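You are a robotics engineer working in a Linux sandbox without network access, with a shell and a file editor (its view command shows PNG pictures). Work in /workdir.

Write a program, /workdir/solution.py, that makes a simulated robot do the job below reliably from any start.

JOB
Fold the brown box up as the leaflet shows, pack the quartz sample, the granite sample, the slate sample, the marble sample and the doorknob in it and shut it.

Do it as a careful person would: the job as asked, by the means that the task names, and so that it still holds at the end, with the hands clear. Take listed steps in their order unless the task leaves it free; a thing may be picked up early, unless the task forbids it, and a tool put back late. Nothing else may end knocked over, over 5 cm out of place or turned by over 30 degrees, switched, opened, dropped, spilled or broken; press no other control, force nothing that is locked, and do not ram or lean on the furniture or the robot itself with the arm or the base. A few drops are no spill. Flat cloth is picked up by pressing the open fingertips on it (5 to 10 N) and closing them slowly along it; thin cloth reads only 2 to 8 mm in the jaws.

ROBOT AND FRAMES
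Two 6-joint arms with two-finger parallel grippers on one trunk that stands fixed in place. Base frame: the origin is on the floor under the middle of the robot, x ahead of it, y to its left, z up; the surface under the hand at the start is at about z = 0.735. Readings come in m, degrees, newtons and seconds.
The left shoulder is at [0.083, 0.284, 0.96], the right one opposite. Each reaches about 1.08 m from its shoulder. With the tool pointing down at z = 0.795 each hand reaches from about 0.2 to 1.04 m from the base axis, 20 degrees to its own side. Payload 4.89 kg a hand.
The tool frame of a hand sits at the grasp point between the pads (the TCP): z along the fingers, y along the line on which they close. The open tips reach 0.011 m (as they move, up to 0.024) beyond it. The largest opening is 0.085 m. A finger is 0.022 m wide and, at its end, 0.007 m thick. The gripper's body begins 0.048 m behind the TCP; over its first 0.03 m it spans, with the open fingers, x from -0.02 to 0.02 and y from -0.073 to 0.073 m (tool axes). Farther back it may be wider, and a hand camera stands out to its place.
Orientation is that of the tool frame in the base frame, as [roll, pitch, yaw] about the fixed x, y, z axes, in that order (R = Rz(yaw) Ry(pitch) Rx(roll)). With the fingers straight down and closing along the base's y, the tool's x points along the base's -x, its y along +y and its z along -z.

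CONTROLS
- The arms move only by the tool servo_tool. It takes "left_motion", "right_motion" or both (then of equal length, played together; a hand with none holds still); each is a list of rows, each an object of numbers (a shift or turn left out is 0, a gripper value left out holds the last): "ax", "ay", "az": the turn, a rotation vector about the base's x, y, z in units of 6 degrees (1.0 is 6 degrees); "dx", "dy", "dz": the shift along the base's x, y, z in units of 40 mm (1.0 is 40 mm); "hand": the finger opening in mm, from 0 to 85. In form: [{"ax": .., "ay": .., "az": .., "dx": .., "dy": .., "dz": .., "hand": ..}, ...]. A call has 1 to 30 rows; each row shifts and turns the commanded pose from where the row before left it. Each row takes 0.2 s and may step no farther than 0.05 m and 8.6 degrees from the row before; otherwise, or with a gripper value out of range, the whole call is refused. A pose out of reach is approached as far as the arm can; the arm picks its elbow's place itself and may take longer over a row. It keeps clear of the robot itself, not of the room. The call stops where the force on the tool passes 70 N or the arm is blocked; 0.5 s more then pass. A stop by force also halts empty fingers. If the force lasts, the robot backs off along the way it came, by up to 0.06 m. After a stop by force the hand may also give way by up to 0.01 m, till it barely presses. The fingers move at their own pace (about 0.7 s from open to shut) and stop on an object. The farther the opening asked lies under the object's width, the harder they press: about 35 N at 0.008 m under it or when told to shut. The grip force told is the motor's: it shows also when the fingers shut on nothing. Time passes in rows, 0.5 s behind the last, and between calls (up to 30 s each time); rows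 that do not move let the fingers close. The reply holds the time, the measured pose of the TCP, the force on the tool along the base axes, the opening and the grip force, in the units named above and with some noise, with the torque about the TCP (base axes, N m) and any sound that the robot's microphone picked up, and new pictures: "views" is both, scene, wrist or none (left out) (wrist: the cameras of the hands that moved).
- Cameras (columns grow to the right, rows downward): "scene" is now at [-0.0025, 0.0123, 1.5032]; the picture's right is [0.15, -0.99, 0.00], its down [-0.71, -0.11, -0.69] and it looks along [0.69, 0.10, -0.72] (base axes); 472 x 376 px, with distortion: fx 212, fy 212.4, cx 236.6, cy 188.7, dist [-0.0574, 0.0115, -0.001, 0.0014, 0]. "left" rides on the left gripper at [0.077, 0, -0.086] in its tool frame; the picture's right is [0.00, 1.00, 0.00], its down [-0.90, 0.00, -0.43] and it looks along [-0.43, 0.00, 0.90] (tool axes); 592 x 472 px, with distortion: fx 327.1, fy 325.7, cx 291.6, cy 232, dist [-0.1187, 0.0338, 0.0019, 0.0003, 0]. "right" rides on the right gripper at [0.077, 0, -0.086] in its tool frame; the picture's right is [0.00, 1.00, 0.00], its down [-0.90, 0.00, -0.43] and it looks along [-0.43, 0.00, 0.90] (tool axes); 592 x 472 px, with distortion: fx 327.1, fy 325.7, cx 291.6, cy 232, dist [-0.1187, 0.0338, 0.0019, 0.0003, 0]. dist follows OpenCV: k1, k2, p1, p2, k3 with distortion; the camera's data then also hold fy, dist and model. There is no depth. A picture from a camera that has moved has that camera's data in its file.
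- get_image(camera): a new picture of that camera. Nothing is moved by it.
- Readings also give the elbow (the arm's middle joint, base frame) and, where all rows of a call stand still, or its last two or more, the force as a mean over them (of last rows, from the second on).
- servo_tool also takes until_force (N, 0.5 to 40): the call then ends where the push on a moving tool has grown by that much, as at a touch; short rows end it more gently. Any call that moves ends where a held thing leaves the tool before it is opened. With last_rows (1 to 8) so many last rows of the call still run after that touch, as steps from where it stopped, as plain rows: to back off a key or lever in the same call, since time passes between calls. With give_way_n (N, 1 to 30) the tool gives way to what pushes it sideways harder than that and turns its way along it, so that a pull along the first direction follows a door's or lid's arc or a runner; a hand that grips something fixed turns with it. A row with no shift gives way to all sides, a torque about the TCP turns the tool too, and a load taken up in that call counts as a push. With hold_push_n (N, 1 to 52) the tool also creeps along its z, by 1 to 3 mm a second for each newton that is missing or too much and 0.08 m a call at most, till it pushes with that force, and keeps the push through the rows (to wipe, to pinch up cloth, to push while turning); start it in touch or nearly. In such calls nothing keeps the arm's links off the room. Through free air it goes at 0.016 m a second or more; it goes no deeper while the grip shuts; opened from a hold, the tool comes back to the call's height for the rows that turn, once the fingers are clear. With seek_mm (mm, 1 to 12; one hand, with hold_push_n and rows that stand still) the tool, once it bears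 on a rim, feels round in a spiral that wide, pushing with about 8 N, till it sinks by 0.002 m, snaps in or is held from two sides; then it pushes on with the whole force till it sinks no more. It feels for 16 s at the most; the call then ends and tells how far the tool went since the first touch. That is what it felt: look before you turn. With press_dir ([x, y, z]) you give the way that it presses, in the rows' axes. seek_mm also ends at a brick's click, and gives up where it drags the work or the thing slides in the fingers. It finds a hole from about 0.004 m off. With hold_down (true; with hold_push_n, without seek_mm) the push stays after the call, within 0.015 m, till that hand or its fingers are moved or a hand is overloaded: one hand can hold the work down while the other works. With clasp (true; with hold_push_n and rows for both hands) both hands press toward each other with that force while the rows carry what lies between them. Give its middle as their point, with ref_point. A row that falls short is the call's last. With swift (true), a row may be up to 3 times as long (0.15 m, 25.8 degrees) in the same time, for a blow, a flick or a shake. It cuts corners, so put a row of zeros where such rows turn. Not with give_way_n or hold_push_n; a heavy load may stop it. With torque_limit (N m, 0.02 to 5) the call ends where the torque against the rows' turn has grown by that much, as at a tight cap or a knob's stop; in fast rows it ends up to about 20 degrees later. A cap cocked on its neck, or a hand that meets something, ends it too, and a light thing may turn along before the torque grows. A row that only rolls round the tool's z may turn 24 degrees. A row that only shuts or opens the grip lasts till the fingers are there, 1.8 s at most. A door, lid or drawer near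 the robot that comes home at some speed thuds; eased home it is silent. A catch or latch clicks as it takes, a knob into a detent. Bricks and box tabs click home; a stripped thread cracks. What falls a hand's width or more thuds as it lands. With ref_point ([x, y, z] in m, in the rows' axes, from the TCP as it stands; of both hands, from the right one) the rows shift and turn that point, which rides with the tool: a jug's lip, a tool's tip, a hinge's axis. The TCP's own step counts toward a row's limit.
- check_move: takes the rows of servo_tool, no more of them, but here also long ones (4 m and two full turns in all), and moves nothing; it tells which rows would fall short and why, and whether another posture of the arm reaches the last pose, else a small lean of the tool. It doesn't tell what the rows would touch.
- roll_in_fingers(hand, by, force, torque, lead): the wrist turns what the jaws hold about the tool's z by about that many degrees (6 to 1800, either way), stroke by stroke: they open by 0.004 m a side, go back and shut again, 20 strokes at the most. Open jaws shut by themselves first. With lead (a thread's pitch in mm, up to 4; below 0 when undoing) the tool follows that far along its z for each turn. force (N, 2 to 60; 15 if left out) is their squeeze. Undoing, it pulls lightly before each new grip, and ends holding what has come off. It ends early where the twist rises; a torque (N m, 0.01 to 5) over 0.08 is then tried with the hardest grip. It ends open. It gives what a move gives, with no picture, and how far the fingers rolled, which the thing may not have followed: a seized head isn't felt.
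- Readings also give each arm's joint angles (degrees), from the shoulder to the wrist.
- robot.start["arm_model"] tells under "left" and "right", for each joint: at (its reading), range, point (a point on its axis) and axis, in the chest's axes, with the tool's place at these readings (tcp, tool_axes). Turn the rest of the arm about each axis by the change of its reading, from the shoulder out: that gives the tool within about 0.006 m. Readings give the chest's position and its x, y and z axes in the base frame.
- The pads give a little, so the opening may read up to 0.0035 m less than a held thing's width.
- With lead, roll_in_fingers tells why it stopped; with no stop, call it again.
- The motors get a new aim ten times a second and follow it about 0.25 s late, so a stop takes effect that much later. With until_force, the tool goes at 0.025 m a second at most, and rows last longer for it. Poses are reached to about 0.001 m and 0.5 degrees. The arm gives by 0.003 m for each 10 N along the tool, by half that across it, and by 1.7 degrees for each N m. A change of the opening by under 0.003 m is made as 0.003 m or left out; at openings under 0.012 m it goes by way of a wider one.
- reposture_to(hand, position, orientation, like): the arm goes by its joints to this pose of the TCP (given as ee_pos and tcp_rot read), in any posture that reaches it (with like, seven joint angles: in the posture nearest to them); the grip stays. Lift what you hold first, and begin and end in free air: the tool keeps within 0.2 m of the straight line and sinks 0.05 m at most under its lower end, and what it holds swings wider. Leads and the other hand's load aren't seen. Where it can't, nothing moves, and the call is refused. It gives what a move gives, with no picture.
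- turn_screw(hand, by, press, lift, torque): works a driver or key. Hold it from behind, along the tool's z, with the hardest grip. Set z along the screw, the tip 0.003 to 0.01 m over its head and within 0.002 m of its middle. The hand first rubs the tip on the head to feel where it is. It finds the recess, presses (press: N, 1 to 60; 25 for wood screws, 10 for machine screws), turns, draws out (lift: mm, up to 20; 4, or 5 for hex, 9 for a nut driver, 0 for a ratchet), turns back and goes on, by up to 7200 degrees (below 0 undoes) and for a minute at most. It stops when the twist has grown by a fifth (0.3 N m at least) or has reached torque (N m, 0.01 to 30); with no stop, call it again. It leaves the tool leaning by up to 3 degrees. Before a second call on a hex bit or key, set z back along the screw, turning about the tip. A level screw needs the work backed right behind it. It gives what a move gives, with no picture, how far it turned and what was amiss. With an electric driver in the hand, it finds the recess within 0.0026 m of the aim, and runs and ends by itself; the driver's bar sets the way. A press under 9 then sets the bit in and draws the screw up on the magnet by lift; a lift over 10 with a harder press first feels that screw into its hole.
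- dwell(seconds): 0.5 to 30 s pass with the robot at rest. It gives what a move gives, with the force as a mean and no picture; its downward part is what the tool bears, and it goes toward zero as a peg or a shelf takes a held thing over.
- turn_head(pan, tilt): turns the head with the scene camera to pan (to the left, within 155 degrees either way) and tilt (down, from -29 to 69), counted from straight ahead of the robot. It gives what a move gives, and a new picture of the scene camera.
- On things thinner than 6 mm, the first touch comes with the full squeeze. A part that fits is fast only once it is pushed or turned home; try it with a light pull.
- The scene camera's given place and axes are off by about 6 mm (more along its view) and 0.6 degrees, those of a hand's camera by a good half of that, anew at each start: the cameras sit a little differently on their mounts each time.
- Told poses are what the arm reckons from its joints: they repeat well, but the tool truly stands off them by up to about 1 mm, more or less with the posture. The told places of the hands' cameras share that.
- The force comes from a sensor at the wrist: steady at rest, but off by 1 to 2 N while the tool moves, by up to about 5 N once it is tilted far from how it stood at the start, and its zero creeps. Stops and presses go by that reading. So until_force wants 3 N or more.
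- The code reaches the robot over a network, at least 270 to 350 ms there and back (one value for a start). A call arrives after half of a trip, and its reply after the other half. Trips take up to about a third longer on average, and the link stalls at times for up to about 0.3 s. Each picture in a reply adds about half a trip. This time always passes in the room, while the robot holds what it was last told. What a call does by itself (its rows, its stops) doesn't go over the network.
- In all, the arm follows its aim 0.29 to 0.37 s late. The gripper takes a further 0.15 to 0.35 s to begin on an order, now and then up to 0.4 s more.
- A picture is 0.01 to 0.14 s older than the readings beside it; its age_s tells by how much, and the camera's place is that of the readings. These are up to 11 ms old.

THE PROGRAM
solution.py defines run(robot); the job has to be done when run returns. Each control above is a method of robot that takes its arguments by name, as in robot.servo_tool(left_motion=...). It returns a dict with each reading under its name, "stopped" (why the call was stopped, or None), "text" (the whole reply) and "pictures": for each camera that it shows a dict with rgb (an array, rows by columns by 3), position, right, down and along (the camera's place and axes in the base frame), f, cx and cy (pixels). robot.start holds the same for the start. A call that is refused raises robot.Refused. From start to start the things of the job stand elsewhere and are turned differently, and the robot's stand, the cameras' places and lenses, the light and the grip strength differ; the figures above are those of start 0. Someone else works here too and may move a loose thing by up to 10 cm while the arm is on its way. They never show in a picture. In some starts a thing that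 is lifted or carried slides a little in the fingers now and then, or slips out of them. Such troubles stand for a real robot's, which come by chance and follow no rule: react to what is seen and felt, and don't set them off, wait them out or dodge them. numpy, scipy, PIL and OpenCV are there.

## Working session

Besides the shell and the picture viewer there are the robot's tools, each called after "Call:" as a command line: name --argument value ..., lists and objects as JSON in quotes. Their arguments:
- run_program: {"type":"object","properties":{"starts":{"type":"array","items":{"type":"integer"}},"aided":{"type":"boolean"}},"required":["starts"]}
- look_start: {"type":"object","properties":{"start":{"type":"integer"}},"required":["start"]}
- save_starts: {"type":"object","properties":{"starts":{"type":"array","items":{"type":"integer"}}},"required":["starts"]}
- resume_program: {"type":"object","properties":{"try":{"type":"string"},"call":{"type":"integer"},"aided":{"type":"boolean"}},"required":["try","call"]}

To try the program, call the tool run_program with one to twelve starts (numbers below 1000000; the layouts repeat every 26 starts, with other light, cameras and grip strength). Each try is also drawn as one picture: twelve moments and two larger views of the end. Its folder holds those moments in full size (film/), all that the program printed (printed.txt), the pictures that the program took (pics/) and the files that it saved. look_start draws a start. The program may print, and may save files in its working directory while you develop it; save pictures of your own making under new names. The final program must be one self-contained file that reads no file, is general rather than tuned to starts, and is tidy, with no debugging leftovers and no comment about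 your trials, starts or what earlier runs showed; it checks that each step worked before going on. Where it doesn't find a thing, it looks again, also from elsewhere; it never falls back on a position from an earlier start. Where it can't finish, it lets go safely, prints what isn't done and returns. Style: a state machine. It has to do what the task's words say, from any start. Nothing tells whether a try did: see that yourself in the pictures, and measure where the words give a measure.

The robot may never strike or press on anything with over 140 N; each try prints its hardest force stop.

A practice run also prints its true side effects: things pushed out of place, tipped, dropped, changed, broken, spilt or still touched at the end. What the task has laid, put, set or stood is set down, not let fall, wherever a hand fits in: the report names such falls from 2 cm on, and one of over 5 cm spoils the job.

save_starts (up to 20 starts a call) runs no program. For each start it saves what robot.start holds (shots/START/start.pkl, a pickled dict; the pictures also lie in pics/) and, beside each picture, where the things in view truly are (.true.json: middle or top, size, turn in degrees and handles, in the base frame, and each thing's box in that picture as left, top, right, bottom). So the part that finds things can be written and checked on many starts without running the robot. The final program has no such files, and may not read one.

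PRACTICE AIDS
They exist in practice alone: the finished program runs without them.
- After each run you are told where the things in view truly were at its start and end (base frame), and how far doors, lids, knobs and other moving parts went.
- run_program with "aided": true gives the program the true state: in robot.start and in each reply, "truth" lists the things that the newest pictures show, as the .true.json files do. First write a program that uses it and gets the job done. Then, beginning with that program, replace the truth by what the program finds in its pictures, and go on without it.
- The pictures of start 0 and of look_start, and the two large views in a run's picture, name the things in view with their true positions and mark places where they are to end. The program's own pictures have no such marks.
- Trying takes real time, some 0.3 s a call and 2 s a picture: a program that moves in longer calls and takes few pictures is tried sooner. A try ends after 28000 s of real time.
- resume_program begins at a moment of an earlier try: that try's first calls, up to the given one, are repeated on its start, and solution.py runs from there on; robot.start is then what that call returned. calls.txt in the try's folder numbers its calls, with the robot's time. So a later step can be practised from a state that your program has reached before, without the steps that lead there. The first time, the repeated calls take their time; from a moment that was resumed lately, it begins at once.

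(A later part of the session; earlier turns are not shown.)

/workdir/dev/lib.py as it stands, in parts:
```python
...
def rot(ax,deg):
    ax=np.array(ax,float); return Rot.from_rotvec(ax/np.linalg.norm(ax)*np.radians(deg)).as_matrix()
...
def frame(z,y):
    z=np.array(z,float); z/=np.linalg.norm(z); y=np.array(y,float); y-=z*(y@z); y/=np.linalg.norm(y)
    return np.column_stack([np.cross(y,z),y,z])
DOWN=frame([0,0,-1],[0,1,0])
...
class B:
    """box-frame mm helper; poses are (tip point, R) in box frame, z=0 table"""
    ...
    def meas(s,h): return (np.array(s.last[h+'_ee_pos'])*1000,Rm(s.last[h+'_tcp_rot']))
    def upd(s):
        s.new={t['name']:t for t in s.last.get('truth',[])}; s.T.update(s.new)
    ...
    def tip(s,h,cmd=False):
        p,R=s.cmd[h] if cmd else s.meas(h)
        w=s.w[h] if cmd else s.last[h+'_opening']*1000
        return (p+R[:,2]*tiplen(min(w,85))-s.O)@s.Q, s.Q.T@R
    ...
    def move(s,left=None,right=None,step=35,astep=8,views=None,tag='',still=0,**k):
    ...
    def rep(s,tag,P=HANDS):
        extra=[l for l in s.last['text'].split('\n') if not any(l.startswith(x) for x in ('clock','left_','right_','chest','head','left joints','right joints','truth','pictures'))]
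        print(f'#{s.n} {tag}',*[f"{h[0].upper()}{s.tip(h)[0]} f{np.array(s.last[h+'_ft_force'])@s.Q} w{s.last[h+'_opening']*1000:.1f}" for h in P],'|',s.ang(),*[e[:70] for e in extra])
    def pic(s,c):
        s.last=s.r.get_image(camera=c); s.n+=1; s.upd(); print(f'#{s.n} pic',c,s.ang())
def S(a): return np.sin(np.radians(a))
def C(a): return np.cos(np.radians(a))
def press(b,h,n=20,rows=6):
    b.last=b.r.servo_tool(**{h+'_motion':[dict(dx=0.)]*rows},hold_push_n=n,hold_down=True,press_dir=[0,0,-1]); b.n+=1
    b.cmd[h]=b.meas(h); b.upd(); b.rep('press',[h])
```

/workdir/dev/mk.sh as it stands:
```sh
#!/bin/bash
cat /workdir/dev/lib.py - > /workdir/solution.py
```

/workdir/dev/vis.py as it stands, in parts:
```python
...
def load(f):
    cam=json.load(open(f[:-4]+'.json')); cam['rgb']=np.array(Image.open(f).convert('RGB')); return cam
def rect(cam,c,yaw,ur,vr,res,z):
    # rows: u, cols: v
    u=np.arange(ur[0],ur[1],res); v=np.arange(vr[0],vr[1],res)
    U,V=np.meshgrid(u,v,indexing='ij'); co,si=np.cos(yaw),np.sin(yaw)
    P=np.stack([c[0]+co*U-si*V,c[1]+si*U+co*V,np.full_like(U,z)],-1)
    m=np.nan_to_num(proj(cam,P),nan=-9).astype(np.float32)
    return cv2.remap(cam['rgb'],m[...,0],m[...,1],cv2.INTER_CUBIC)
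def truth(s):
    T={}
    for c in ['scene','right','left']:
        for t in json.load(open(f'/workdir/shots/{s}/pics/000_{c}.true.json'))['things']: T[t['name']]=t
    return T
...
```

Call:
run_program --starts '[0]' --aided true

```text
start 0: the program ran to its end; ended at 76 s after 42 calls; force stops 0; side effects: sample box back is still touched; sample box lid is still touched; picture: runs/011_start0/film.png
truly, at the start (base frame, m): brown box middle [0.674, 0.248, 0.736], turned -3.0 degrees; quartz sample middle [0.67, -0.091, 0.753], turned -90.0 degrees; brown box inside top [0.674, 0.25, 0.738], turned -3.0 degrees; granite sample middle [0.67, -0.023, 0.753], turned -90.0 degrees; slate sample middle [0.756, -0.091, 0.753], turned -90.0 degrees; marble sample middle [0.756, -0.023, 0.753], turned -90.0 degrees; doorknob middle [0.832, -0.057, 0.754], turned -90.0 degrees; brown box back wall middle [0.68, 0.354, 0.736], turned to -0.0 degrees (shut 90.0, open 0.0); brown box left back ear middle [0.58, 0.359, 0.736], turned to 0.0 degrees (shut 90.0, open 0.0); brown box lid middle [0.687, 0.454, 0.736], turned to 0.0 degrees (shut 90.0, open 0.0); brown box left lid wing middle [0.596, 0.463, 0.736], turned to 0.0 degrees (shut 90.0, open 0.0); brown box right back ear middle [0.781, 0.347, 0.736], turned to 0.0 degrees (shut 90.0, open 0.0); brown box right lid wing middle [0.777, 0.452, 0.736], turned to 0.0 degrees (shut 90.0, open 0.0); brown box left side middle [0.574, 0.254, 0.736], turned to -0.0 degrees (shut 90.0, open 0.0); brown box lid flap middle [0.692, 0.55, 0.736], turned to 0.0 degrees (shut 90.0, open 0.0); blue swatch board middle [0.75, -0.057, 0.739], turned -90.0 degrees
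truly, at the end (base frame, m): brown box middle [0.678, 0.259, 0.736], turned -3.0 degrees; quartz sample middle [0.67, -0.091, 0.753], turned -90.0 degrees; brown box inside top [0.678, 0.261, 0.738], turned -3.0 degrees; granite sample middle [0.67, -0.023, 0.753], turned -90.0 degrees; slate sample middle [0.756, -0.091, 0.753], turned -90.0 degrees; marble sample middle [0.756, -0.023, 0.753], turned -90.0 degrees; doorknob middle [0.832, -0.057, 0.754], turned -90.0 degrees; brown box back wall middle [0.684, 0.365, 0.736], turned to -0.0 degrees (shut 90.0, open 0.0); brown box left side middle [0.577, 0.265, 0.737], turned to 0.0 degrees (shut 90.0, open 0.0); brown box right side middle [0.778, 0.254, 0.737], turned to 0.0 degrees (shut 90.0, open 0.0); brown box front wall middle [0.672, 0.154, 0.737], turned to 0.0 degrees (shut 90.0, open 0.0); brown box left back ear middle [0.583, 0.37, 0.737], turned to 0.0 degrees (shut 90.0, open 0.0); brown box right back ear middle [0.784, 0.359, 0.737], turned to 0.0 degrees (shut 90.0, open 0.0); brown box wall top middle [0.671, 0.126, 0.737], turned to -0.0 degrees (shut 90.0, open 0.0); brown box left front ear middle [0.572, 0.158, 0.737], turned to 0.0 degrees (shut 90.0, open 0.0); brown box right front ear middle [0.772, 0.147, 0.737], turned to 0.0 degrees (shut 90.0, open 0.0)
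truly, parts that move: brown box back wall turns from 90 (shut) to 0 (open) degrees: -0 at the start, -0 to -0 on the way, -0 at the end; brown box left back ear turns from 90 (shut) to 0 (open) degrees: 0 at the start, 0 to 0 on the way, 0 at the end; brown box lid turns from 90 (shut) to 0 (open) degrees: 0 at the start, 0 to 0 on the way, 0 at the end; brown box left lid wing turns from 90 (shut) to 0 (open) degrees: 0 at the start, 0 to 0 on the way, 0 at the end; brown box right back ear turns from 90 (shut) to 0 (open) degrees: 0 at the start, 0 to 0 on the way, 0 at the end; brown box right lid wing turns from 90 (shut) to 0 (open) degrees: 0 at the start, 0 to 0 on the way, 0 at the end; brown box left side turns from 90 (shut) to 0 (open) degrees: -0 at the start, -0 to -0 on the way, 0 at the end; brown box lid flap turns from 90 (shut) to 0 (open) degrees: 0 at the start, 0 to 0 on the way, 0 at the end
box [674. 248. 735.] -3.4
y0 w 0 0.0 tcp z 23.5 model 24.2 tilt 0.2 [-2.9, 0.0, 10.4] [0.08, 0.07, 0.02]
y15 w 0 0.0 tcp z 23.2 model 25.2 tilt 14.9 [-2.4, -0.1, 10.7] [0.01, 0.16, -0.02]
y30 w 0 0.0 tcp z 21.6 model 24.5 tilt 30.3 [-2.1, -0.5, 8.9] [-0.08, 0.05, 0.01]
y45 w 0 0.0 tcp z 20.0 model 22.1 tilt 45.3 [-2.8, 0.0, 12.3] [0.0, 0.19, -0.05]
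y55 w 0 0.0 tcp z 18.7 model 19.6 tilt 55.1 [-1.2, -0.1, 11.1] [-0.03, 0.23, -0.14]
y0 w 30 30.0 tcp z 23.1 model 23.7 tilt 0.2 [-3.5, 0.4, 9.9] [0.04, 0.01, 0.02]
y15 w 30 30.5 tcp z 26.4 model 28.6 tilt 14.7 [-0.1, 1.6, 8.6] [0.25, 0.01, 0.04]
y30 w 30 30.5 tcp z 27.6 model 31.5 tilt 30.0 [1.1, 2.3, 5.2] [0.07, 0.06, -0.03]
y45 w 30 30.5 tcp z 28.8 model 32.3 tilt 45.0 [0.4, 3.1, 6.2] [0.1, 0.08, -0.07]
y55 w 30 30.0 tcp z 29.3 model 31.6 tilt 55.1 [0.6, 2.7, 4.8] [0.05, 0.19, -0.17]
y0 w 85 85.7 tcp z 10.1 model 11.0 tilt 0.1 [-3.2, 0.0, 10.0] [0.03, 0.02, 0.02]
y30 w 85 86.0 tcp z 29.7 model 34.3 tilt 29.8 [-0.1, 2.1, 4.2] [0.12, 0.09, -0.02]
x30 w 0 0.0 tcp z 25.7 model 26.5 tilt 30.0 [-2.1, -0.7, 9.4] [0.07, 0.12, -0.03]
x60 w 0 0.0 tcp z 29.6 model 21.6 tilt 58.7 [-0.3, -1.6, 9.6] [1.0, 0.11, -0.02]
```

```bash
cd /workdir
cat >> dev/lib.py <<'E'
def fing(p,R,w,s):
    """pose whose finger on tool side s (+-1 along tool y) has its sharp tip at p"""
    return (np.array(p,float)-R[:,1]*s*w/2,R,w)
def resync(b,h):
    b.cmd[h]=b.meas(h)
E
dev/mk.sh <<'E'
def run(robot):
    b=B(robot)
    Rr=rot(X,40)@DOWN
    al=10; w=40
    Rl=rot(Y,al)@rot(Z,-90)@DOWN
    F=lambda u,z: fing([u,15,z],Rl,w,1)
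    print(Rl)
    b.move(right=[([-30,0,80],Rr,0),([-30,0,10],Rr,0)],left=[F(130,80),F(130,3)])
    press(b,'right',30)
    b.move(left=[F(130,-0.7)],step=1.5,still=2,tag='table')
    b.move(left=[F(123,-0.7)],step=1.5,still=2,tag='in')
    def at(a,pre=0):
        if a<=60: return F(76.5+48*C(a)+1.5*S(a)-pre-1.5*min(a/20,1),48*S(a)-0.7-min(a,60)/60*12)
        return F(76.5+30*C(a)+1.5*S(a),1.5+30*S(a)-1.5*C(a))
    b.move(left=[at(5,2),at(10,2),at(20,1)],step=4,still=2,tag='20')
    b.move(left=[at(30),at(45),at(60)],step=4,still=2,tag='60')
    for a in [60,90,110,130]:
        b.move(left=[at(x) for x in np.linspace(60.1,a+.1,5)],step=6,still=3,tag=str(a))
        b.move(left=[F(122,15)],step=10,tag='off')
    for i in range(2):
        b.last=robot.dwell(seconds=4); b.upd(); b.rep('dwell',[])
E
```

```text
(no output)
```

Call:
run_program --starts '[0]' --aided true

```text
start 0: the program ran to its end; ended at 52 s after 16 calls; force stops 0; side effects: sample box is still touched; picture: runs/012_start0/film.png
truly, at the start (base frame, m): brown box middle [0.674, 0.248, 0.736], turned -3.0 degrees; quartz sample middle [0.67, -0.091, 0.753], turned -90.0 degrees; brown box inside top [0.674, 0.25, 0.738], turned -3.0 degrees; granite sample middle [0.67, -0.023, 0.753], turned -90.0 degrees; slate sample middle [0.756, -0.091, 0.753], turned -90.0 degrees; marble sample middle [0.756, -0.023, 0.753], turned -90.0 degrees; doorknob middle [0.832, -0.057, 0.754], turned -90.0 degrees; brown box back wall middle [0.68, 0.354, 0.736], turned to -0.0 degrees (shut 90.0, open 0.0); brown box left back ear middle [0.58, 0.359, 0.736], turned to 0.0 degrees (shut 90.0, open 0.0); brown box lid middle [0.687, 0.454, 0.736], turned to 0.0 degrees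 (shut 90.0, open 0.0); brown box left lid wing middle [0.596, 0.463, 0.736], turned to 0.0 degrees (shut 90.0, open 0.0); brown box right back ear middle [0.781, 0.347, 0.736], turned to 0.0 degrees (shut 90.0, open 0.0); brown box right lid wing middle [0.777, 0.452, 0.736], turned to 0.0 degrees (shut 90.0, open 0.0); brown box left side middle [0.574, 0.254, 0.736], turned to -0.0 degrees (shut 90.0, open 0.0); brown box lid flap middle [0.692, 0.55, 0.736], turned to 0.0 degrees (shut 90.0, open 0.0); blue swatch board middle [0.75, -0.057, 0.739], turned -90.0 degrees
truly, at the end (base frame, m): brown box middle [0.674, 0.249, 0.736], turned -3.0 degrees; quartz sample middle [0.67, -0.091, 0.753], turned -90.0 degrees; brown box inside top [0.675, 0.251, 0.738], turned -3.0 degrees; granite sample middle [0.67, -0.023, 0.753], turned -90.0 degrees; marble sample middle [0.756, -0.023, 0.753], turned -90.0 degrees; doorknob middle [0.832, -0.057, 0.754], turned -90.0 degrees; brown box right side middle [0.762, 0.244, 0.758], turned to 63.3 degrees (shut 90.0, open 0.0); brown box left side middle [0.574, 0.255, 0.736], turned to 0.0 degrees (shut 90.0, open 0.0); brown box right back ear middle [0.768, 0.349, 0.758], turned to 0.0 degrees (shut 90.0, open 0.0); brown box front wall middle [0.668, 0.143, 0.736], turned to 0.0 degrees (shut 90.0, open 0.0); brown box left front ear middle [0.568, 0.148, 0.737], turned to 0.0 degrees (shut 90.0, open 0.0); brown box wall top middle [0.667, 0.116, 0.737], turned to -0.0 degrees (shut 90.0, open 0.0); brown box right front ear middle [0.755, 0.137, 0.758], turned to 0.0 degrees (shut 90.0, open 0.0); brown box back wall middle [0.681, 0.355, 0.736], turned to 0.0 degrees (shut 90.0, open 0.0); brown box left back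 ear middle [0.58, 0.36, 0.737], turned to 0.0 degrees (shut 90.0, open 0.0); brown box inner wall middle [0.665, 0.089, 0.737], turned to -0.0 degrees (shut 90.0, open 0.0)
truly, parts that move: brown box back wall turns from 90 (shut) to 0 (open) degrees: -0 at the start, -0 to -0 on the way, 0 at the end; brown box left back ear turns from 90 (shut) to 0 (open) degrees: 0 at the start, 0 to 0 on the way, 0 at the end; brown box lid turns from 90 (shut) to 0 (open) degrees: 0 at the start, 0 to 0 on the way, 0 at the end; brown box left lid wing turns from 90 (shut) to 0 (open) degrees: 0 at the start, 0 to 0 on the way, 0 at the end; brown box right back ear turns from 90 (shut) to 0 (open) degrees: 0 at the start, 0 to 0 on the way, 0 at the end; brown box right lid wing turns from 90 (shut) to 0 (open) degrees: 0 at the start, 0 to 0 on the way, 0 at the end; brown box left side turns from 90 (shut) to 0 (open) degrees: -0 at the start, -0 to -0 on the way, 0 at the end; brown box lid flap turns from 90 (shut) to 0 (open) degrees: 0 at the start, 0 to 0 on the way, 0 at the end
box [674. 248. 735.] -3.4
[[-0.   1.  -0.2]
 [ 1.   0.   0. ]
 [ 0.  -0.2 -1. ]]
#1  L[109.9  15.3   5.5] f[-0.7 -0.3 -0.5] w39.5 R[-31.   -0.1  10.3] f[ 0.8 -0.6  1.5] w0.0 |  box=[0. 0. 1.] y-3.0 t0
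#2 press R[-31.    0.    5.2] f[-5.2 -4.1 31.1] w0.0 |  box=[-0.1  1.   1. ] y-3.0 t0
#3 table L[109.4  14.9   3.8] f[-0.9  0.   2.8] w39.5 |  box=[-0.1  1.   1. ] y-3.0 t0
#4 in L[103.9  14.8   3.9] f[ 4.5 -1.3  2.7] w40.3 |  box=[-0.1  1.   1. ] y-3.0 t0
#5 20 L[101.8  14.9  14.5] f[ 8.8 -1.1 -2.2] w40.9 | Rs=13 box=[-0.1  1.   1. ] y-3.0 t0
#6 60 L[87.1 15.  38.5] f[13.8 -1.   9.4] w42.0 | Rs=47 box=[-0.1  1.   1. ] y-3.0 t0
#7 60 L[82.  15.4 41.5] f[18.6 -0.4 18.3] w42.8 | Rs=54 box=[-0.1  1.   1. ] y-3.0 t0
#8 off L[101.8  15.5  17.8] f[-1.1 -1.1  0.2] w40.3 | Rs=20 box=[-0.1  1.   1. ] y-3.0 t0
#9 90 L[59.8 15.6 35.9] f[ 4.2 -0.3  1.2] w41.2 | Rs=84 box=[-0.1  1.   1. ] y-3.0 t0
#10 off L[102.1  15.6  18.1] f[-0.9 -0.5  0. ] w40.3 | Rs=42 box=[-0.1  1.   1. ] y-3.0 t0
#11 110 L[49.5 15.7 34.6] f[4.  0.4 1.1] w41.2 | Rs=104 box=[-0.1  1.   1. ] y-3.0 t0
#12 off L[102.3  16.1  18.5] f[-0.2 -1.1 -0.4] w40.3 | Rs=53 box=[-0.1  1.   1. ] y-3.0 t0
#13 130 L[40.4 15.8 30.9] f[ 3.5 -1.5  2.2] w41.2 | Rs=121 box=[-0.1  1.   1. ] y-3.0 t0
#14 off L[101.7  16.5  18.7] f[-1.  -0.7 -0.2] w40.3 | Rs=63 box=[-0.1  1.   1. ] y-3.0 t0
#14 dwell | Rs=63 box=[-0.1  1.   1. ] y-3.0 t0
#14 dwell | Rs=63 box=[-0.1  1.   1. ] y-3.0 t0
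```

```bash
cd /workdir
dev/mk.sh <<'E'
def run(robot):
    b=B(robot)
    al=10; w=0
    Rl=rot(Y,al)@rot(Z,-90)@DOWN
    F=lambda u,z: fing([u,15,z],Rl,w,1)
    def at(a): return F(76.5+34*C(a)+1.5*S(a),1.5+34*S(a)-1.5*C(a))
    b.move(left=[fing([122,15,70],Rl,40,1),F(122,70),F(122,25)])
    for a,t in [(121,0),(121,10),(140,0),(155,0),(168,0),(176,0)]:
        b.move(left=[at(x) for x in np.linspace(70,a,8)],step=10,still=2,tag=str(a))
        if t: b.last=robot.dwell(seconds=t); b.upd(); b.rep('dwell',['left'])
        b.move(left=[at(x) for x in np.linspace(a,70,5)]+[F(122,25)],step=20,tag='off')
    for i in range(2):
        b.last=robot.dwell(seconds=10); b.upd(); b.rep('dwell',[])
E
```

```text
(no output)
```

Call:
resume_program --try "012_start0" --call 14 --aided true

```text
start 0: the program ran to its end; ended at 114 s after 16 calls; force stops 0; side effects: sample box is still touched; picture: runs/013_start0/film.png
truly, at the start (base frame, m): brown box middle [0.674, 0.248, 0.736], turned -3.0 degrees; quartz sample middle [0.67, -0.091, 0.753], turned -90.0 degrees; brown box inside top [0.674, 0.25, 0.738], turned -3.0 degrees; granite sample middle [0.67, -0.023, 0.753], turned -90.0 degrees; slate sample middle [0.756, -0.091, 0.753], turned -90.0 degrees; marble sample middle [0.756, -0.023, 0.753], turned -90.0 degrees; doorknob middle [0.832, -0.057, 0.754], turned -90.0 degrees; brown box back wall middle [0.68, 0.354, 0.736], turned to -0.0 degrees (shut 90.0, open 0.0); brown box left back ear middle [0.58, 0.359, 0.736], turned to 0.0 degrees (shut 90.0, open 0.0); brown box lid middle [0.687, 0.454, 0.736], turned to 0.0 degrees (shut 90.0, open 0.0); brown box left lid wing middle [0.596, 0.463, 0.736], turned to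 0.0 degrees (shut 90.0, open 0.0); brown box right back ear middle [0.781, 0.347, 0.736], turned to 0.0 degrees (shut 90.0, open 0.0); brown box right lid wing middle [0.777, 0.452, 0.736], turned to 0.0 degrees (shut 90.0, open 0.0); brown box left side middle [0.574, 0.254, 0.736], turned to -0.0 degrees (shut 90.0, open 0.0); brown box lid flap middle [0.692, 0.55, 0.736], turned to 0.0 degrees (shut 90.0, open 0.0); blue swatch board middle [0.75, -0.057, 0.739], turned -90.0 degrees
truly, at the end (base frame, m): brown box middle [0.675, 0.249, 0.736], turned -3.0 degrees; quartz sample middle [0.67, -0.091, 0.753], turned -90.0 degrees; brown box inside top [0.675, 0.251, 0.738], turned -3.0 degrees; granite sample middle [0.67, -0.023, 0.753], turned -90.0 degrees; marble sample middle [0.756, -0.023, 0.753], turned -90.0 degrees; doorknob middle [0.832, -0.057, 0.754], turned -90.0 degrees; brown box right side middle [0.751, 0.244, 0.761], turned to 90.3 degrees (shut 90.0, open 0.0); brown box left side middle [0.575, 0.255, 0.736], turned to 0.0 degrees (shut 90.0, open 0.0); brown box right back ear middle [0.773, 0.343, 0.761], turned to -36.8 degrees (shut 90.0, open 0.0); brown box front wall middle [0.669, 0.143, 0.736], turned to 0.0 degrees (shut 90.0, open 0.0); brown box left front ear middle [0.568, 0.148, 0.737], turned to -0.0 degrees (shut 90.0, open 0.0); brown box wall top middle [0.667, 0.116, 0.737], turned to -0.0 degrees (shut 90.0, open 0.0); brown box right front ear middle [0.763, 0.142, 0.761], turned to -36.7 degrees (shut 90.0, open 0.0); brown box back wall middle [0.681, 0.355, 0.736], turned to 0.0 degrees (shut 90.0, open 0.0); brown box left back ear middle [0.581, 0.36, 0.737], turned to 0.0 degrees (shut 90.0, open 0.0); brown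 box inner wall middle [0.665, 0.089, 0.737], turned to -0.0 degrees (shut 90.0, open 0.0)
truly, parts that move: brown box back wall turns from 90 (shut) to 0 (open) degrees: -0 at the start, -0 to -0 on the way, 0 at the end; brown box left back ear turns from 90 (shut) to 0 (open) degrees: 0 at the start, 0 to 0 on the way, 0 at the end; brown box lid turns from 90 (shut) to 0 (open) degrees: 0 at the start, 0 to 0 on the way, 0 at the end; brown box left lid wing turns from 90 (shut) to 0 (open) degrees: 0 at the start, 0 to 0 on the way, 0 at the end; brown box right back ear turns from 90 (shut) to 0 (open) degrees: 0 at the start, -75.4 to 0 on the way, -36.8 at the end; brown box right lid wing turns from 90 (shut) to 0 (open) degrees: 0 at the start, 0 to 0 on the way, 0 at the end; brown box left side turns from 90 (shut) to 0 (open) degrees: -0 at the start, -0 to -0 on the way, 0 at the end; brown box lid flap turns from 90 (shut) to 0 (open) degrees: 0 at the start, 0 to 0 on the way, 0 at the end
box [674. 249. 735.] -3.3
#1  L[122.9  14.8  25.2] f[-0.4 -1.1 -1. ] w0.0 | Rs=63 box=[0. 0. 1.] y-3.0 t0
#2 121 L[61.9 15.1 32.2] f[ 3.2 -0.9 -0.5] w0.0 | Rs=124 box=[0. 0. 1.] y-3.0 t0
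#3 off L[122.3  15.1  24.9] f[-0.9 -0.9 -0.7] w0.0 | Rs=68 box=[0. 0. 1.] y-3.0 t0
#4 121 L[61.3 15.  31.5] f[ 2.4 -1.4 -0.1] w0.0 | Rs=125 box=[0. 0. 1.] y-3.0 t0
#4 dwell L[61.3 15.  31.5] f[ 2.4 -1.4 -0.2] w0.0 | Rs=125 box=[1.  0.1 1. ] y-3.0 t0
#5 off L[122.6  15.   25. ] f[-0.3 -1.2 -0.2] w0.0 | Rs=74 box=[1.  0.1 1. ] y-3.0 t0
#6 140 L[54.  14.8 26.3] f[ 7.1 -1.5  2.3] w0.0 | Rs=137 Rfe=-5 Rbe=-5 box=[1.  0.1 1. ] y-3.0 t0
#7 off L[122.7  15.   25.3] f[-0.9 -1.4 -0.1] w0.0 | Rs=78 Rfe=-1 Rbe=-1 box=[1.  0.1 1. ] y-3.0 t0
#8 155 L[51.6 15.1 22.4] f[10.3 -1.9  7. ] w0.0 | Rs=144 Rfe=-19 Rbe=-19 box=[1.  0.1 1. ] y-3.0 t0
#9 off L[122.4  15.1  24.6] f[-0.3 -1.  -0.4] w0.0 | Rs=82 Rfe=-6 Rbe=-6 box=[1.  0.1 1. ] y-3.0 t0
#10 168 L[49.2 15.5 19.2] f[ 9.  -1.7 16.9] w0.0 | Rs=149 Rfe=-36 Rbe=-36 box=[1.  0.1 1. ] y-3.0 t0
#11 off L[122.   15.5  24.9] f[-1.  -0.7 -0.7] w0.0 | Rs=86 Rfe=-26 Rbe=-26 box=[1.  0.1 1. ] y-3.0 t0
#12 176 L[46.2 15.7 13.5] f[ 4.4 -0.1 16.6] w0.0 | Rs=160 Rfe=-75 Rbe=-75 box=[1.  0.1 1. ] y-3.0 t0
#13 off L[122.1  15.3  24.6] f[-1.2 -0.7 -0.6] w0.0 | Rs=90 Rfe=-37 Rbe=-37 box=[1.  0.1 1. ] y-3.0 t0
#13 dwell | Rs=90 Rfe=-37 Rbe=-37 box=[1.  0.1 1. ] y-3.0 t0
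#13 dwell | Rs=90 Rfe=-37 Rbe=-37 box=[1.  0.1 1. ] y-3.0 t0
```

```bash
cd /workdir
dev/mk.sh <<'E'
def run(robot):
    b=B(robot)
    al=10; w=0
    Rl=rot(Y,al)@rot(Z,-90)@DOWN
    F=lambda u,z: fing([u,15,z],Rl,w,1)
    def at(a): return F(76.5+34*C(a)+1.5*S(a),1.5+34*S(a)-1.5*C(a))
    b.move(left=[fing([122,15,70],Rl,40,1),F(122,70),F(122,25)])
    for a,t in [(128,0),(128,15),(128,30),(128,30),(128,30)]:
        b.move(left=[at(x) for x in np.linspace(70,a,5)],step=10,still=2,tag=str(a))
        t0=time.time()
        if t: b.last=robot.dwell(seconds=t); b.upd(); b.rep('dwell %.0f'%(time.time()-t0),['left'])
        b.move(left=[at(x) for x in np.linspace(a,70,3)]+[F(122,25)],step=20,tag='off')
    for i in range(1):
        b.last=robot.dwell(seconds=20); b.upd(); b.rep('dwell',[])
E
```

```text
(no output)
```

Call:
resume_program --try "012_start0" --call 14 --aided true

```text
start 0: the program ran to its end; ended at 199 s after 16 calls; force stops 0; side effects: sample box is still touched; picture: runs/014_start0/film.png
truly, at the start (base frame, m): brown box middle [0.674, 0.248, 0.736], turned -3.0 degrees; quartz sample middle [0.67, -0.091, 0.753], turned -90.0 degrees; brown box inside top [0.674, 0.25, 0.738], turned -3.0 degrees; granite sample middle [0.67, -0.023, 0.753], turned -90.0 degrees; slate sample middle [0.756, -0.091, 0.753], turned -90.0 degrees; marble sample middle [0.756, -0.023, 0.753], turned -90.0 degrees; doorknob middle [0.832, -0.057, 0.754], turned -90.0 degrees; brown box back wall middle [0.68, 0.354, 0.736], turned to -0.0 degrees (shut 90.0, open 0.0); brown box left back ear middle [0.58, 0.359, 0.736], turned to 0.0 degrees (shut 90.0, open 0.0); brown box lid middle [0.687, 0.454, 0.736], turned to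 0.0 degrees (shut 90.0, open 0.0); brown box left lid wing middle [0.596, 0.463, 0.736], turned to 0.0 degrees (shut 90.0, open 0.0); brown box right back ear middle [0.781, 0.347, 0.736], turned to 0.0 degrees (shut 90.0, open 0.0); brown box right lid wing middle [0.777, 0.452, 0.736], turned to 0.0 degrees (shut 90.0, open 0.0); brown box left side middle [0.574, 0.254, 0.736], turned to -0.0 degrees (shut 90.0, open 0.0); brown box lid flap middle [0.692, 0.55, 0.736], turned to 0.0 degrees (shut 90.0, open 0.0); blue swatch board middle [0.75, -0.057, 0.739], turned -90.0 degrees
truly, at the end (base frame, m): brown box middle [0.675, 0.249, 0.736], turned -3.0 degrees; quartz sample middle [0.67, -0.091, 0.753], turned -90.0 degrees; brown box inside top [0.675, 0.251, 0.738], turned -3.0 degrees; doorknob middle [0.832, -0.057, 0.754], turned -90.0 degrees; brown box right side middle [0.757, 0.244, 0.76], turned to 77.6 degrees (shut 90.0, open 0.0); brown box left side middle [0.575, 0.255, 0.736], turned to 0.0 degrees (shut 90.0, open 0.0); brown box front wall middle [0.669, 0.143, 0.736], turned to 0.0 degrees (shut 90.0, open 0.0); brown box right back ear middle [0.763, 0.349, 0.76], turned to 0.0 degrees (shut 90.0, open 0.0); brown box left front ear middle [0.568, 0.148, 0.737], turned to -0.0 degrees (shut 90.0, open 0.0); brown box wall top middle [0.667, 0.116, 0.737], turned to -0.0 degrees (shut 90.0, open 0.0); brown box back wall middle [0.681, 0.355, 0.736], turned to 0.0 degrees (shut 90.0, open 0.0); brown box right front ear middle [0.75, 0.137, 0.76], turned to 0.0 degrees (shut 90.0, open 0.0); brown box left back ear middle [0.581, 0.36, 0.737], turned to 0.0 degrees (shut 90.0, open 0.0); brown box inner wall middle [0.666, 0.089, 0.737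], turned to -0.0 degrees (shut 90.0, open 0.0); small blue t-shirt middle [0.966, 0.354, 0.769], its own corners (two of the hem, then the upper outer ends) [[0.869, 0.333, 0.742], [0.956, 0.314, 0.737], [1.035, 0.283, 0.736], [0.932, 0.453, 0.736]], the middle of its top edge [1.058, 0.393, 0.748], 22% lying open; brown box right lid wing middle [0.778, 0.453, 0.737], turned to -0.0 degrees (shut 90.0, open 0.0)
truly, parts that move: brown box back wall turns from 90 (shut) to 0 (open) degrees: -0 at the start, -0 to -0 on the way, 0 at the end; brown box left back ear turns from 90 (shut) to 0 (open) degrees: 0 at the start, 0 to 0 on the way, 0 at the end; brown box lid turns from 90 (shut) to 0 (open) degrees: 0 at the start, 0 to 0 on the way, -0 at the end; brown box left lid wing turns from 90 (shut) to 0 (open) degrees: 0 at the start, 0 to 0 on the way, 0 at the end; brown box right back ear turns from 90 (shut) to 0 (open) degrees: 0 at the start, 0 to 0 on the way, 0 at the end; brown box right lid wing turns from 90 (shut) to 0 (open) degrees: 0 at the start, 0 to 0 on the way, -0 at the end; brown box left side turns from 90 (shut) to 0 (open) degrees: -0 at the start, -0 to -0 on the way, 0 at the end; brown box lid flap turns from 90 (shut) to 0 (open) degrees: 0 at the start, 0 to 0 on the way, 0 at the end
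box [674. 249. 735.] -3.3
#1  L[122.9  14.8  25.2] f[-0.4 -1.1 -1. ] w0.0 | Rs=63 box=[0. 0. 1.] y-3.0 t0
#2 128 L[58.2 14.8 29.8] f[ 4.  -1.6  0.9] w0.0 | Rs=130 box=[0. 0. 1.] y-3.0 t0
#3 off L[121.8  14.6  25.1] f[-0.8 -1.1  0.2] w0.0 | Rs=70 box=[0. 0. 1.] y-3.0 t0
#4 128 L[58.2 15.  29.6] f[ 3.7 -0.8  0.7] w0.0 | Rs=130 box=[0. 0. 1.] y-3.0 t0
#4 dwell 30 L[58.1 15.  29.6] f[ 3.3 -1.   1. ] w0.0 | Rs=130 box=[0. 0. 1.] y-3.0 t0
#5 off L[122.5  15.2  25.5] f[-0.  -1.1  0.3] w0.0 | Rs=77 box=[1.  0.1 1. ] y-3.0 t0
#6 128 L[57.7 15.2 29.7] f[ 3.3 -1.1  0.7] w0.0 | Rs=130 box=[1.  0.1 1. ] y-3.0 t0
#6 dwell 59 L[57.7 15.2 29.8] f[ 2.9 -1.4  1. ] w0.0 | Rs=130 box=[1.  0.1 1. ] y-3.0 t0
#7 off L[122.2  14.8  25.1] f[-0.6 -0.7  0. ] w0.0 | Rs=77 box=[1.  0.1 1. ] y-3.0 t0
#8 128 L[57.5 15.7 29.5] f[ 2.3 -0.4  0.5] w0.0 | Rs=131 box=[1.  0.1 1. ] y-3.0 t0
#8 dwell 58 L[57.5 15.7 29.5] f[ 2.3 -0.2  1. ] w0.0 | Rs=131 box=[1.  0.1 1. ] y-3.0 t0
#9 off L[122.1  15.2  24.8] f[-1.1 -1.2  0.2] w0.0 | Rs=78 box=[1.  0.1 1. ] y-3.0 t0
#10 128 L[57.7 15.9 29.8] f[ 2.9 -0.6  0.7] w0.0 | Rs=131 box=[1.  0.1 1. ] y-3.0 t0
#10 dwell 54 L[57.6 15.9 29.9] f[ 2.6 -0.5  0.9] w0.0 | Rs=131 box=[1.  0.1 1. ] y-3.0 t0
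#11 off L[122.   16.   25.5] f[-0.5 -0.5 -0.8] w0.0 | Rs=78 box=[1.  0.1 1. ] y-3.0 t0
#11 dwell | Rs=78 box=[1.  0.1 1. ] y-3.0 t0
```

```bash
cd /workdir
cd dev; python3 -c "
from vis import *
W=Image.new('RGB',(440*4,250*7))
for s in range(26):
    ims=[rect(load(f'../shots/{s}/pics/000_{c}.png'),(0,0),0,(0.5,1.125),(-.4,.7),1/400,0.735) for c in ('left','right','scene')]
    im=ims[0].copy(); 
    T=truth(s); yb=T['granite sample']['centre'][1]+0.05
    k=int((yb+0.4)*400); im[:,:k]=ims[1][:,:k]
    im=np.clip(im*1.3,0,255).astype(np.uint8).copy()
    for x in np.arange(.5,1.12,.05): cv2.line(im,(0,int((x-.5)*400)),(8 if round(x*100)%10 else 20,int((x-.5)*400)),(0,255,255),1); 
    for x in (.6,.7):
        for y in range(0,440,20): cv2.circle(im,(y,int(round((x-.5)*400))),1,(0,255,255),-1)
    cv2.putText(im,str(s),(410,20),0,0.6,(255,255,0),2)
    W.paste(Image.fromarray(im),((s%4)*440,(s//4)*250))
W.save('t.png')
"
```

```text
(no output)
```

View /workdir/dev/t.png

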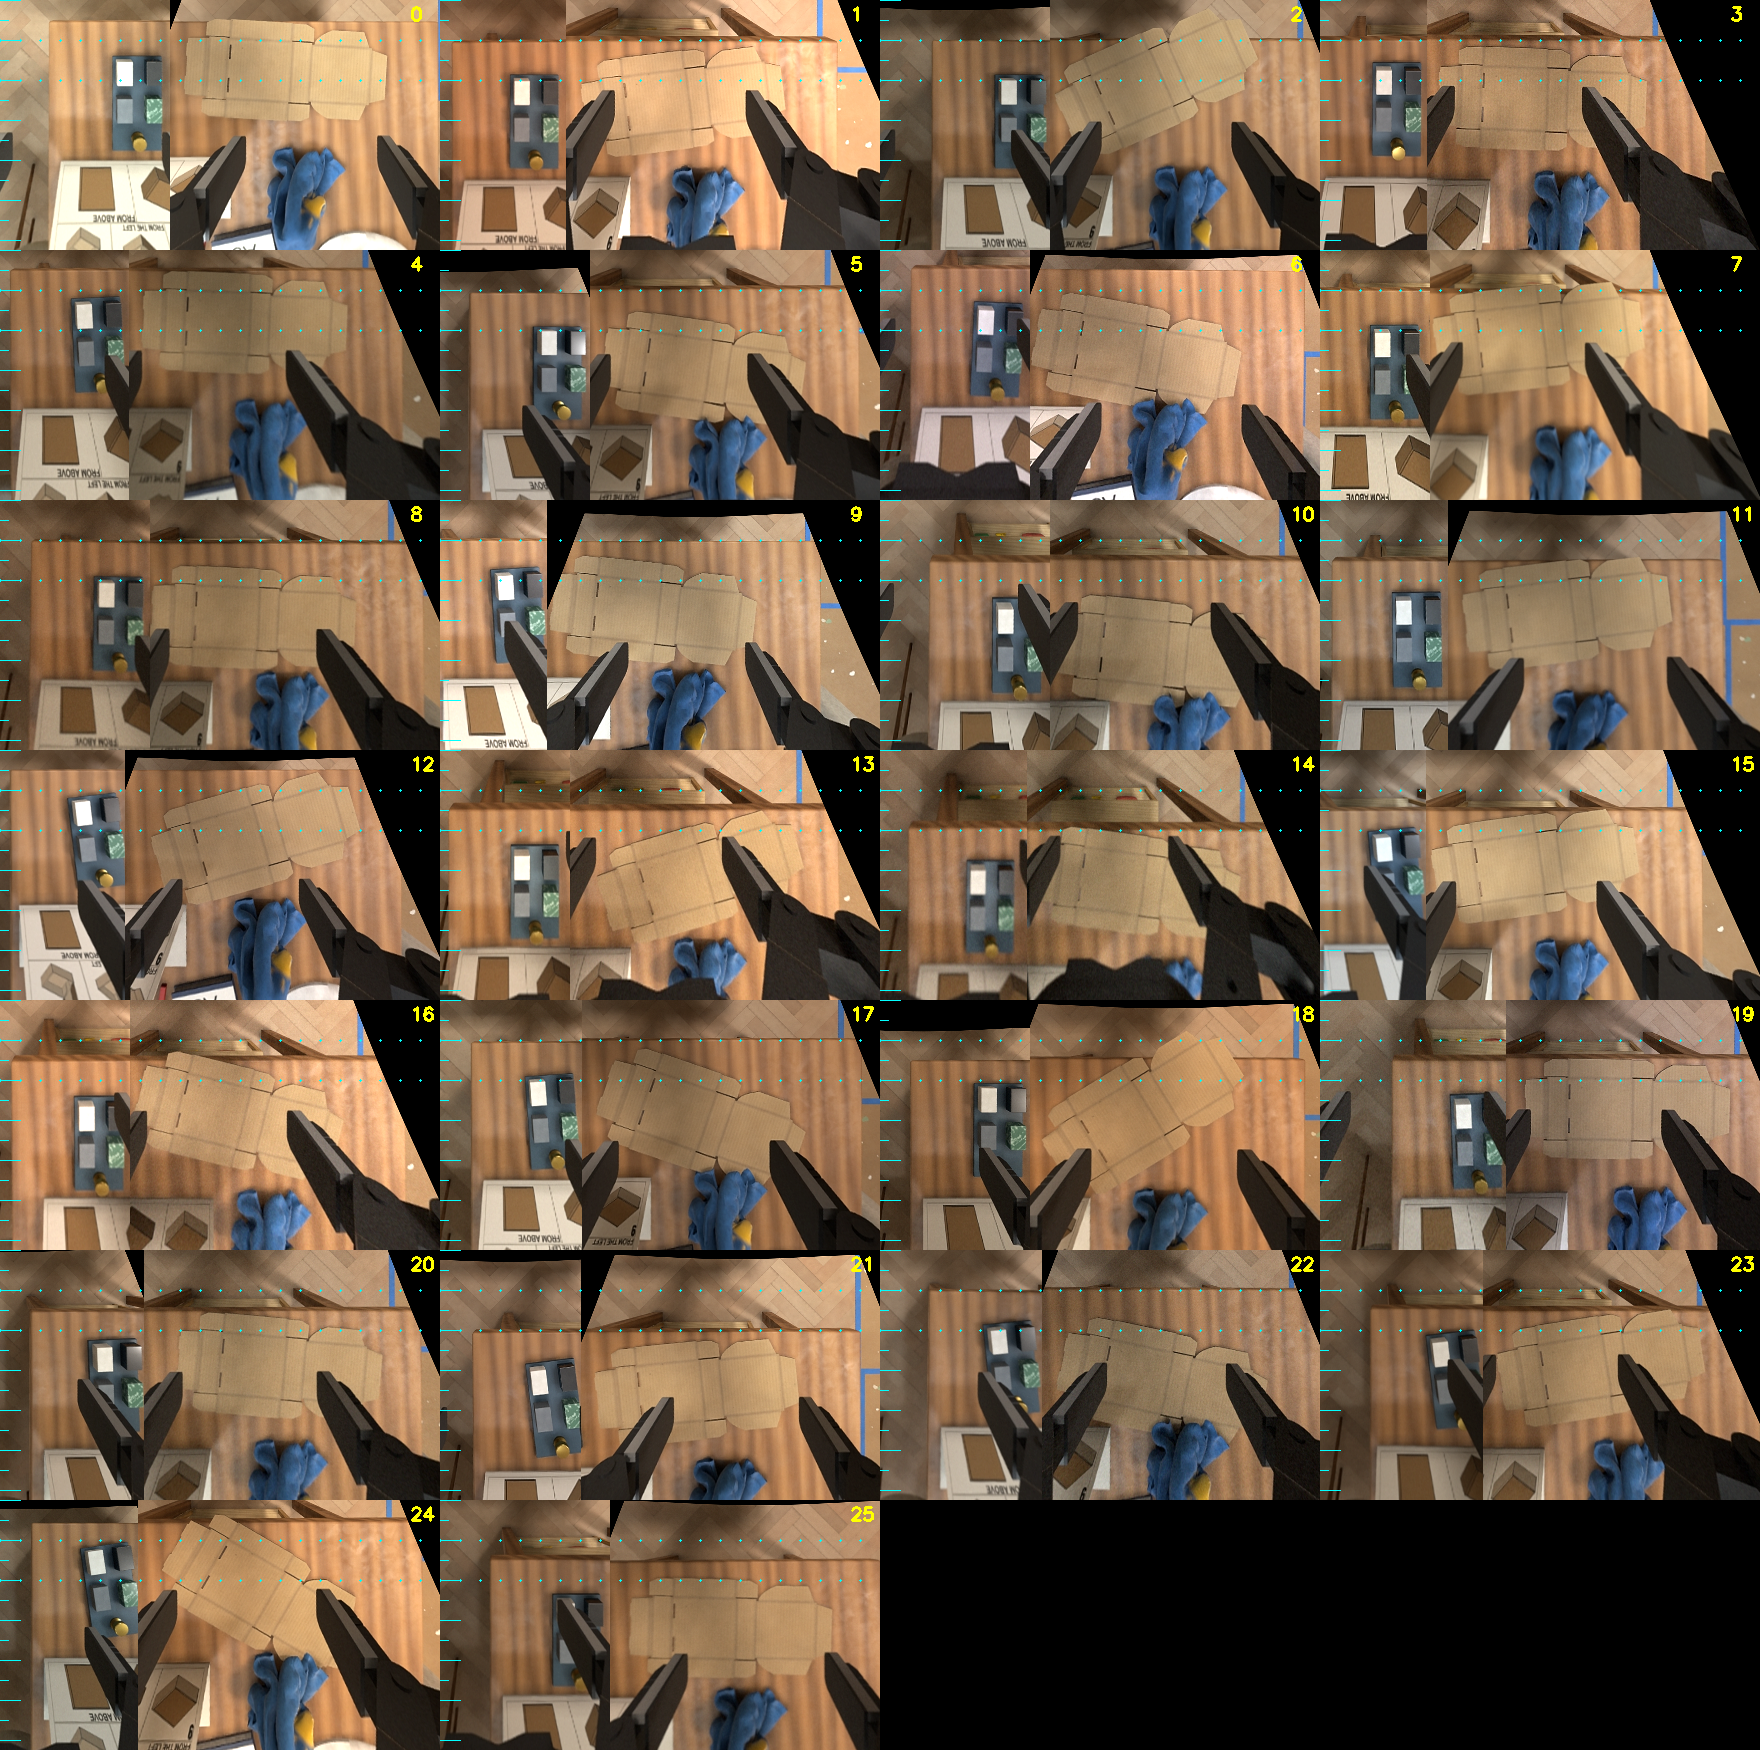

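```bash
cd /workdir
cat >> dev/lib.py <<'E'
def lift(b,h,dz=25):
    p,R=b.tip(h); resync(b,h); b.move(**{h:[(p+[0,0,dz],R)]},tag='lift'); resync(b,h)
def hold(b,h,p,R,n=25,z=75):
    b.move(**{h:[([p[0],p[1],z],R,0),([p[0],p[1],8],R,0)]}); press(b,h,n)
def dwell(b,t,P=()):
    b.last=b.r.dwell(seconds=t); b.n+=1; b.upd(); b.rep('dwell',P)
def foldflap(b,h,H,out,L,al,ydir,top,wait,w=40):
    """H hinge point (u,v), out outward unit; finger on the outer side scoops"""
    H=np.array([H[0],H[1],0.]); out=np.array(out,float)
    R=frame(-Z*C(al)-out*S(al),out*ydir); s=ydir
    F=lambda r,z: fing(H+out*r+Z*z,R,w,s)
    mv=lambda p,**k: b.move(**{h:p},**k)
    mv([F(L+6,70),F(L+6,4)],tag='hover')
    mv([F(L+5,-0.7),F(L-3,-0.7)]+[F((L-4)*C(a)+1.5*S(a),0.3+(L-4)*S(a)-1*C(a)) for a in (6,12,20,30,40,50)],step=3.5,still=2,tag='first')
    d=12
    def at(a):
        if a<90-al: return F(L*C(a)+1.5*S(a)-d*S(al),1.5+L*S(a)-1.5*C(a)-d*C(al))
        return F((L-d)*C(a)+1.5*S(a),1.5+(L-d)*S(a)-1.5*C(a))
    mv([F(L+5,L*S(50)+2),F(L+5,3)],step=15,tag='back')
    mv([at(a) for a in np.linspace(18,top,12)],step=10,still=2,tag='over')
    if wait: dwell(b,wait,[h])
    mv([at(a) for a in np.linspace(top,60,4)]+[F(L-5,70)],step=20,tag='off')
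def foldear(b,h,su,sv,R,top,r=40,uh=82,z=24,wait=0):
    def at(a):
        e=np.array([-su*S(a),sv*C(a),0]); n=np.array([-su*C(a),-sv*S(a),0])
        sup=11*abs(n@R[:,0])+7*abs(n@R[:,1])
        return (np.array([su*uh,sv*78.3,z])+r*e-(1.5+sup)*n,R,0)
    p=at(-20)[0]
    b.move(**{h:[(p+[0,0,50],R,0),at(-20)]},tag='hover')
    b.move(**{h:[at(a) for a in np.linspace(-10,top,14)]},step=10,still=2+int(wait*5),tag='ear')
    p=at(top-60)[0]
    b.move(**{h:[at(top-20),at(top-40),at(top-60),(p+[0,0,50],R,0)]},step=20,tag='off')
E
dev/mk.sh <<'E'
def run(robot):
    b=B(robot)
    Rr=rot(X,40)@DOWN; Rl=rot(X,-35)@DOWN
    hold(b,'right',[-20,-10],Rr,30)
    foldflap(b,'left',[76.5,15],X,48,12,1,128,4)
    lift(b,'right',50)
    b.move(right=[([-140,-40,90],frame(-Z*C(25)+X*S(25),-X),40)],left=[([20,40,75],Rl,0)])
    hold(b,'left',[10,40],Rl,30)
    foldflap(b,'right',[-76.5,-20],-X,48,25,1,128,4)
    b.pic('scene')
    foldear(b,'right',-1,-1,DOWN,140)
    foldear(b,'right',1,-1,DOWN,140)
    b.pic('right')
E
sed -i 's/        print(f.#{s.n} {tag}/        if tag not in ("","hover","lift"): print(f\x27#{s.n} {tag}/' dev/lib.py solution.py; grep -n "hover\",\"lift" solution.py | cut -c1-120
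```

```text
85:        if tag not in ("","hover","lift"): print(f'#{s.n} {tag}',*[f"{h[0].upper()}{s.tip(h)[0]} f{np.array(s.last[h+
```

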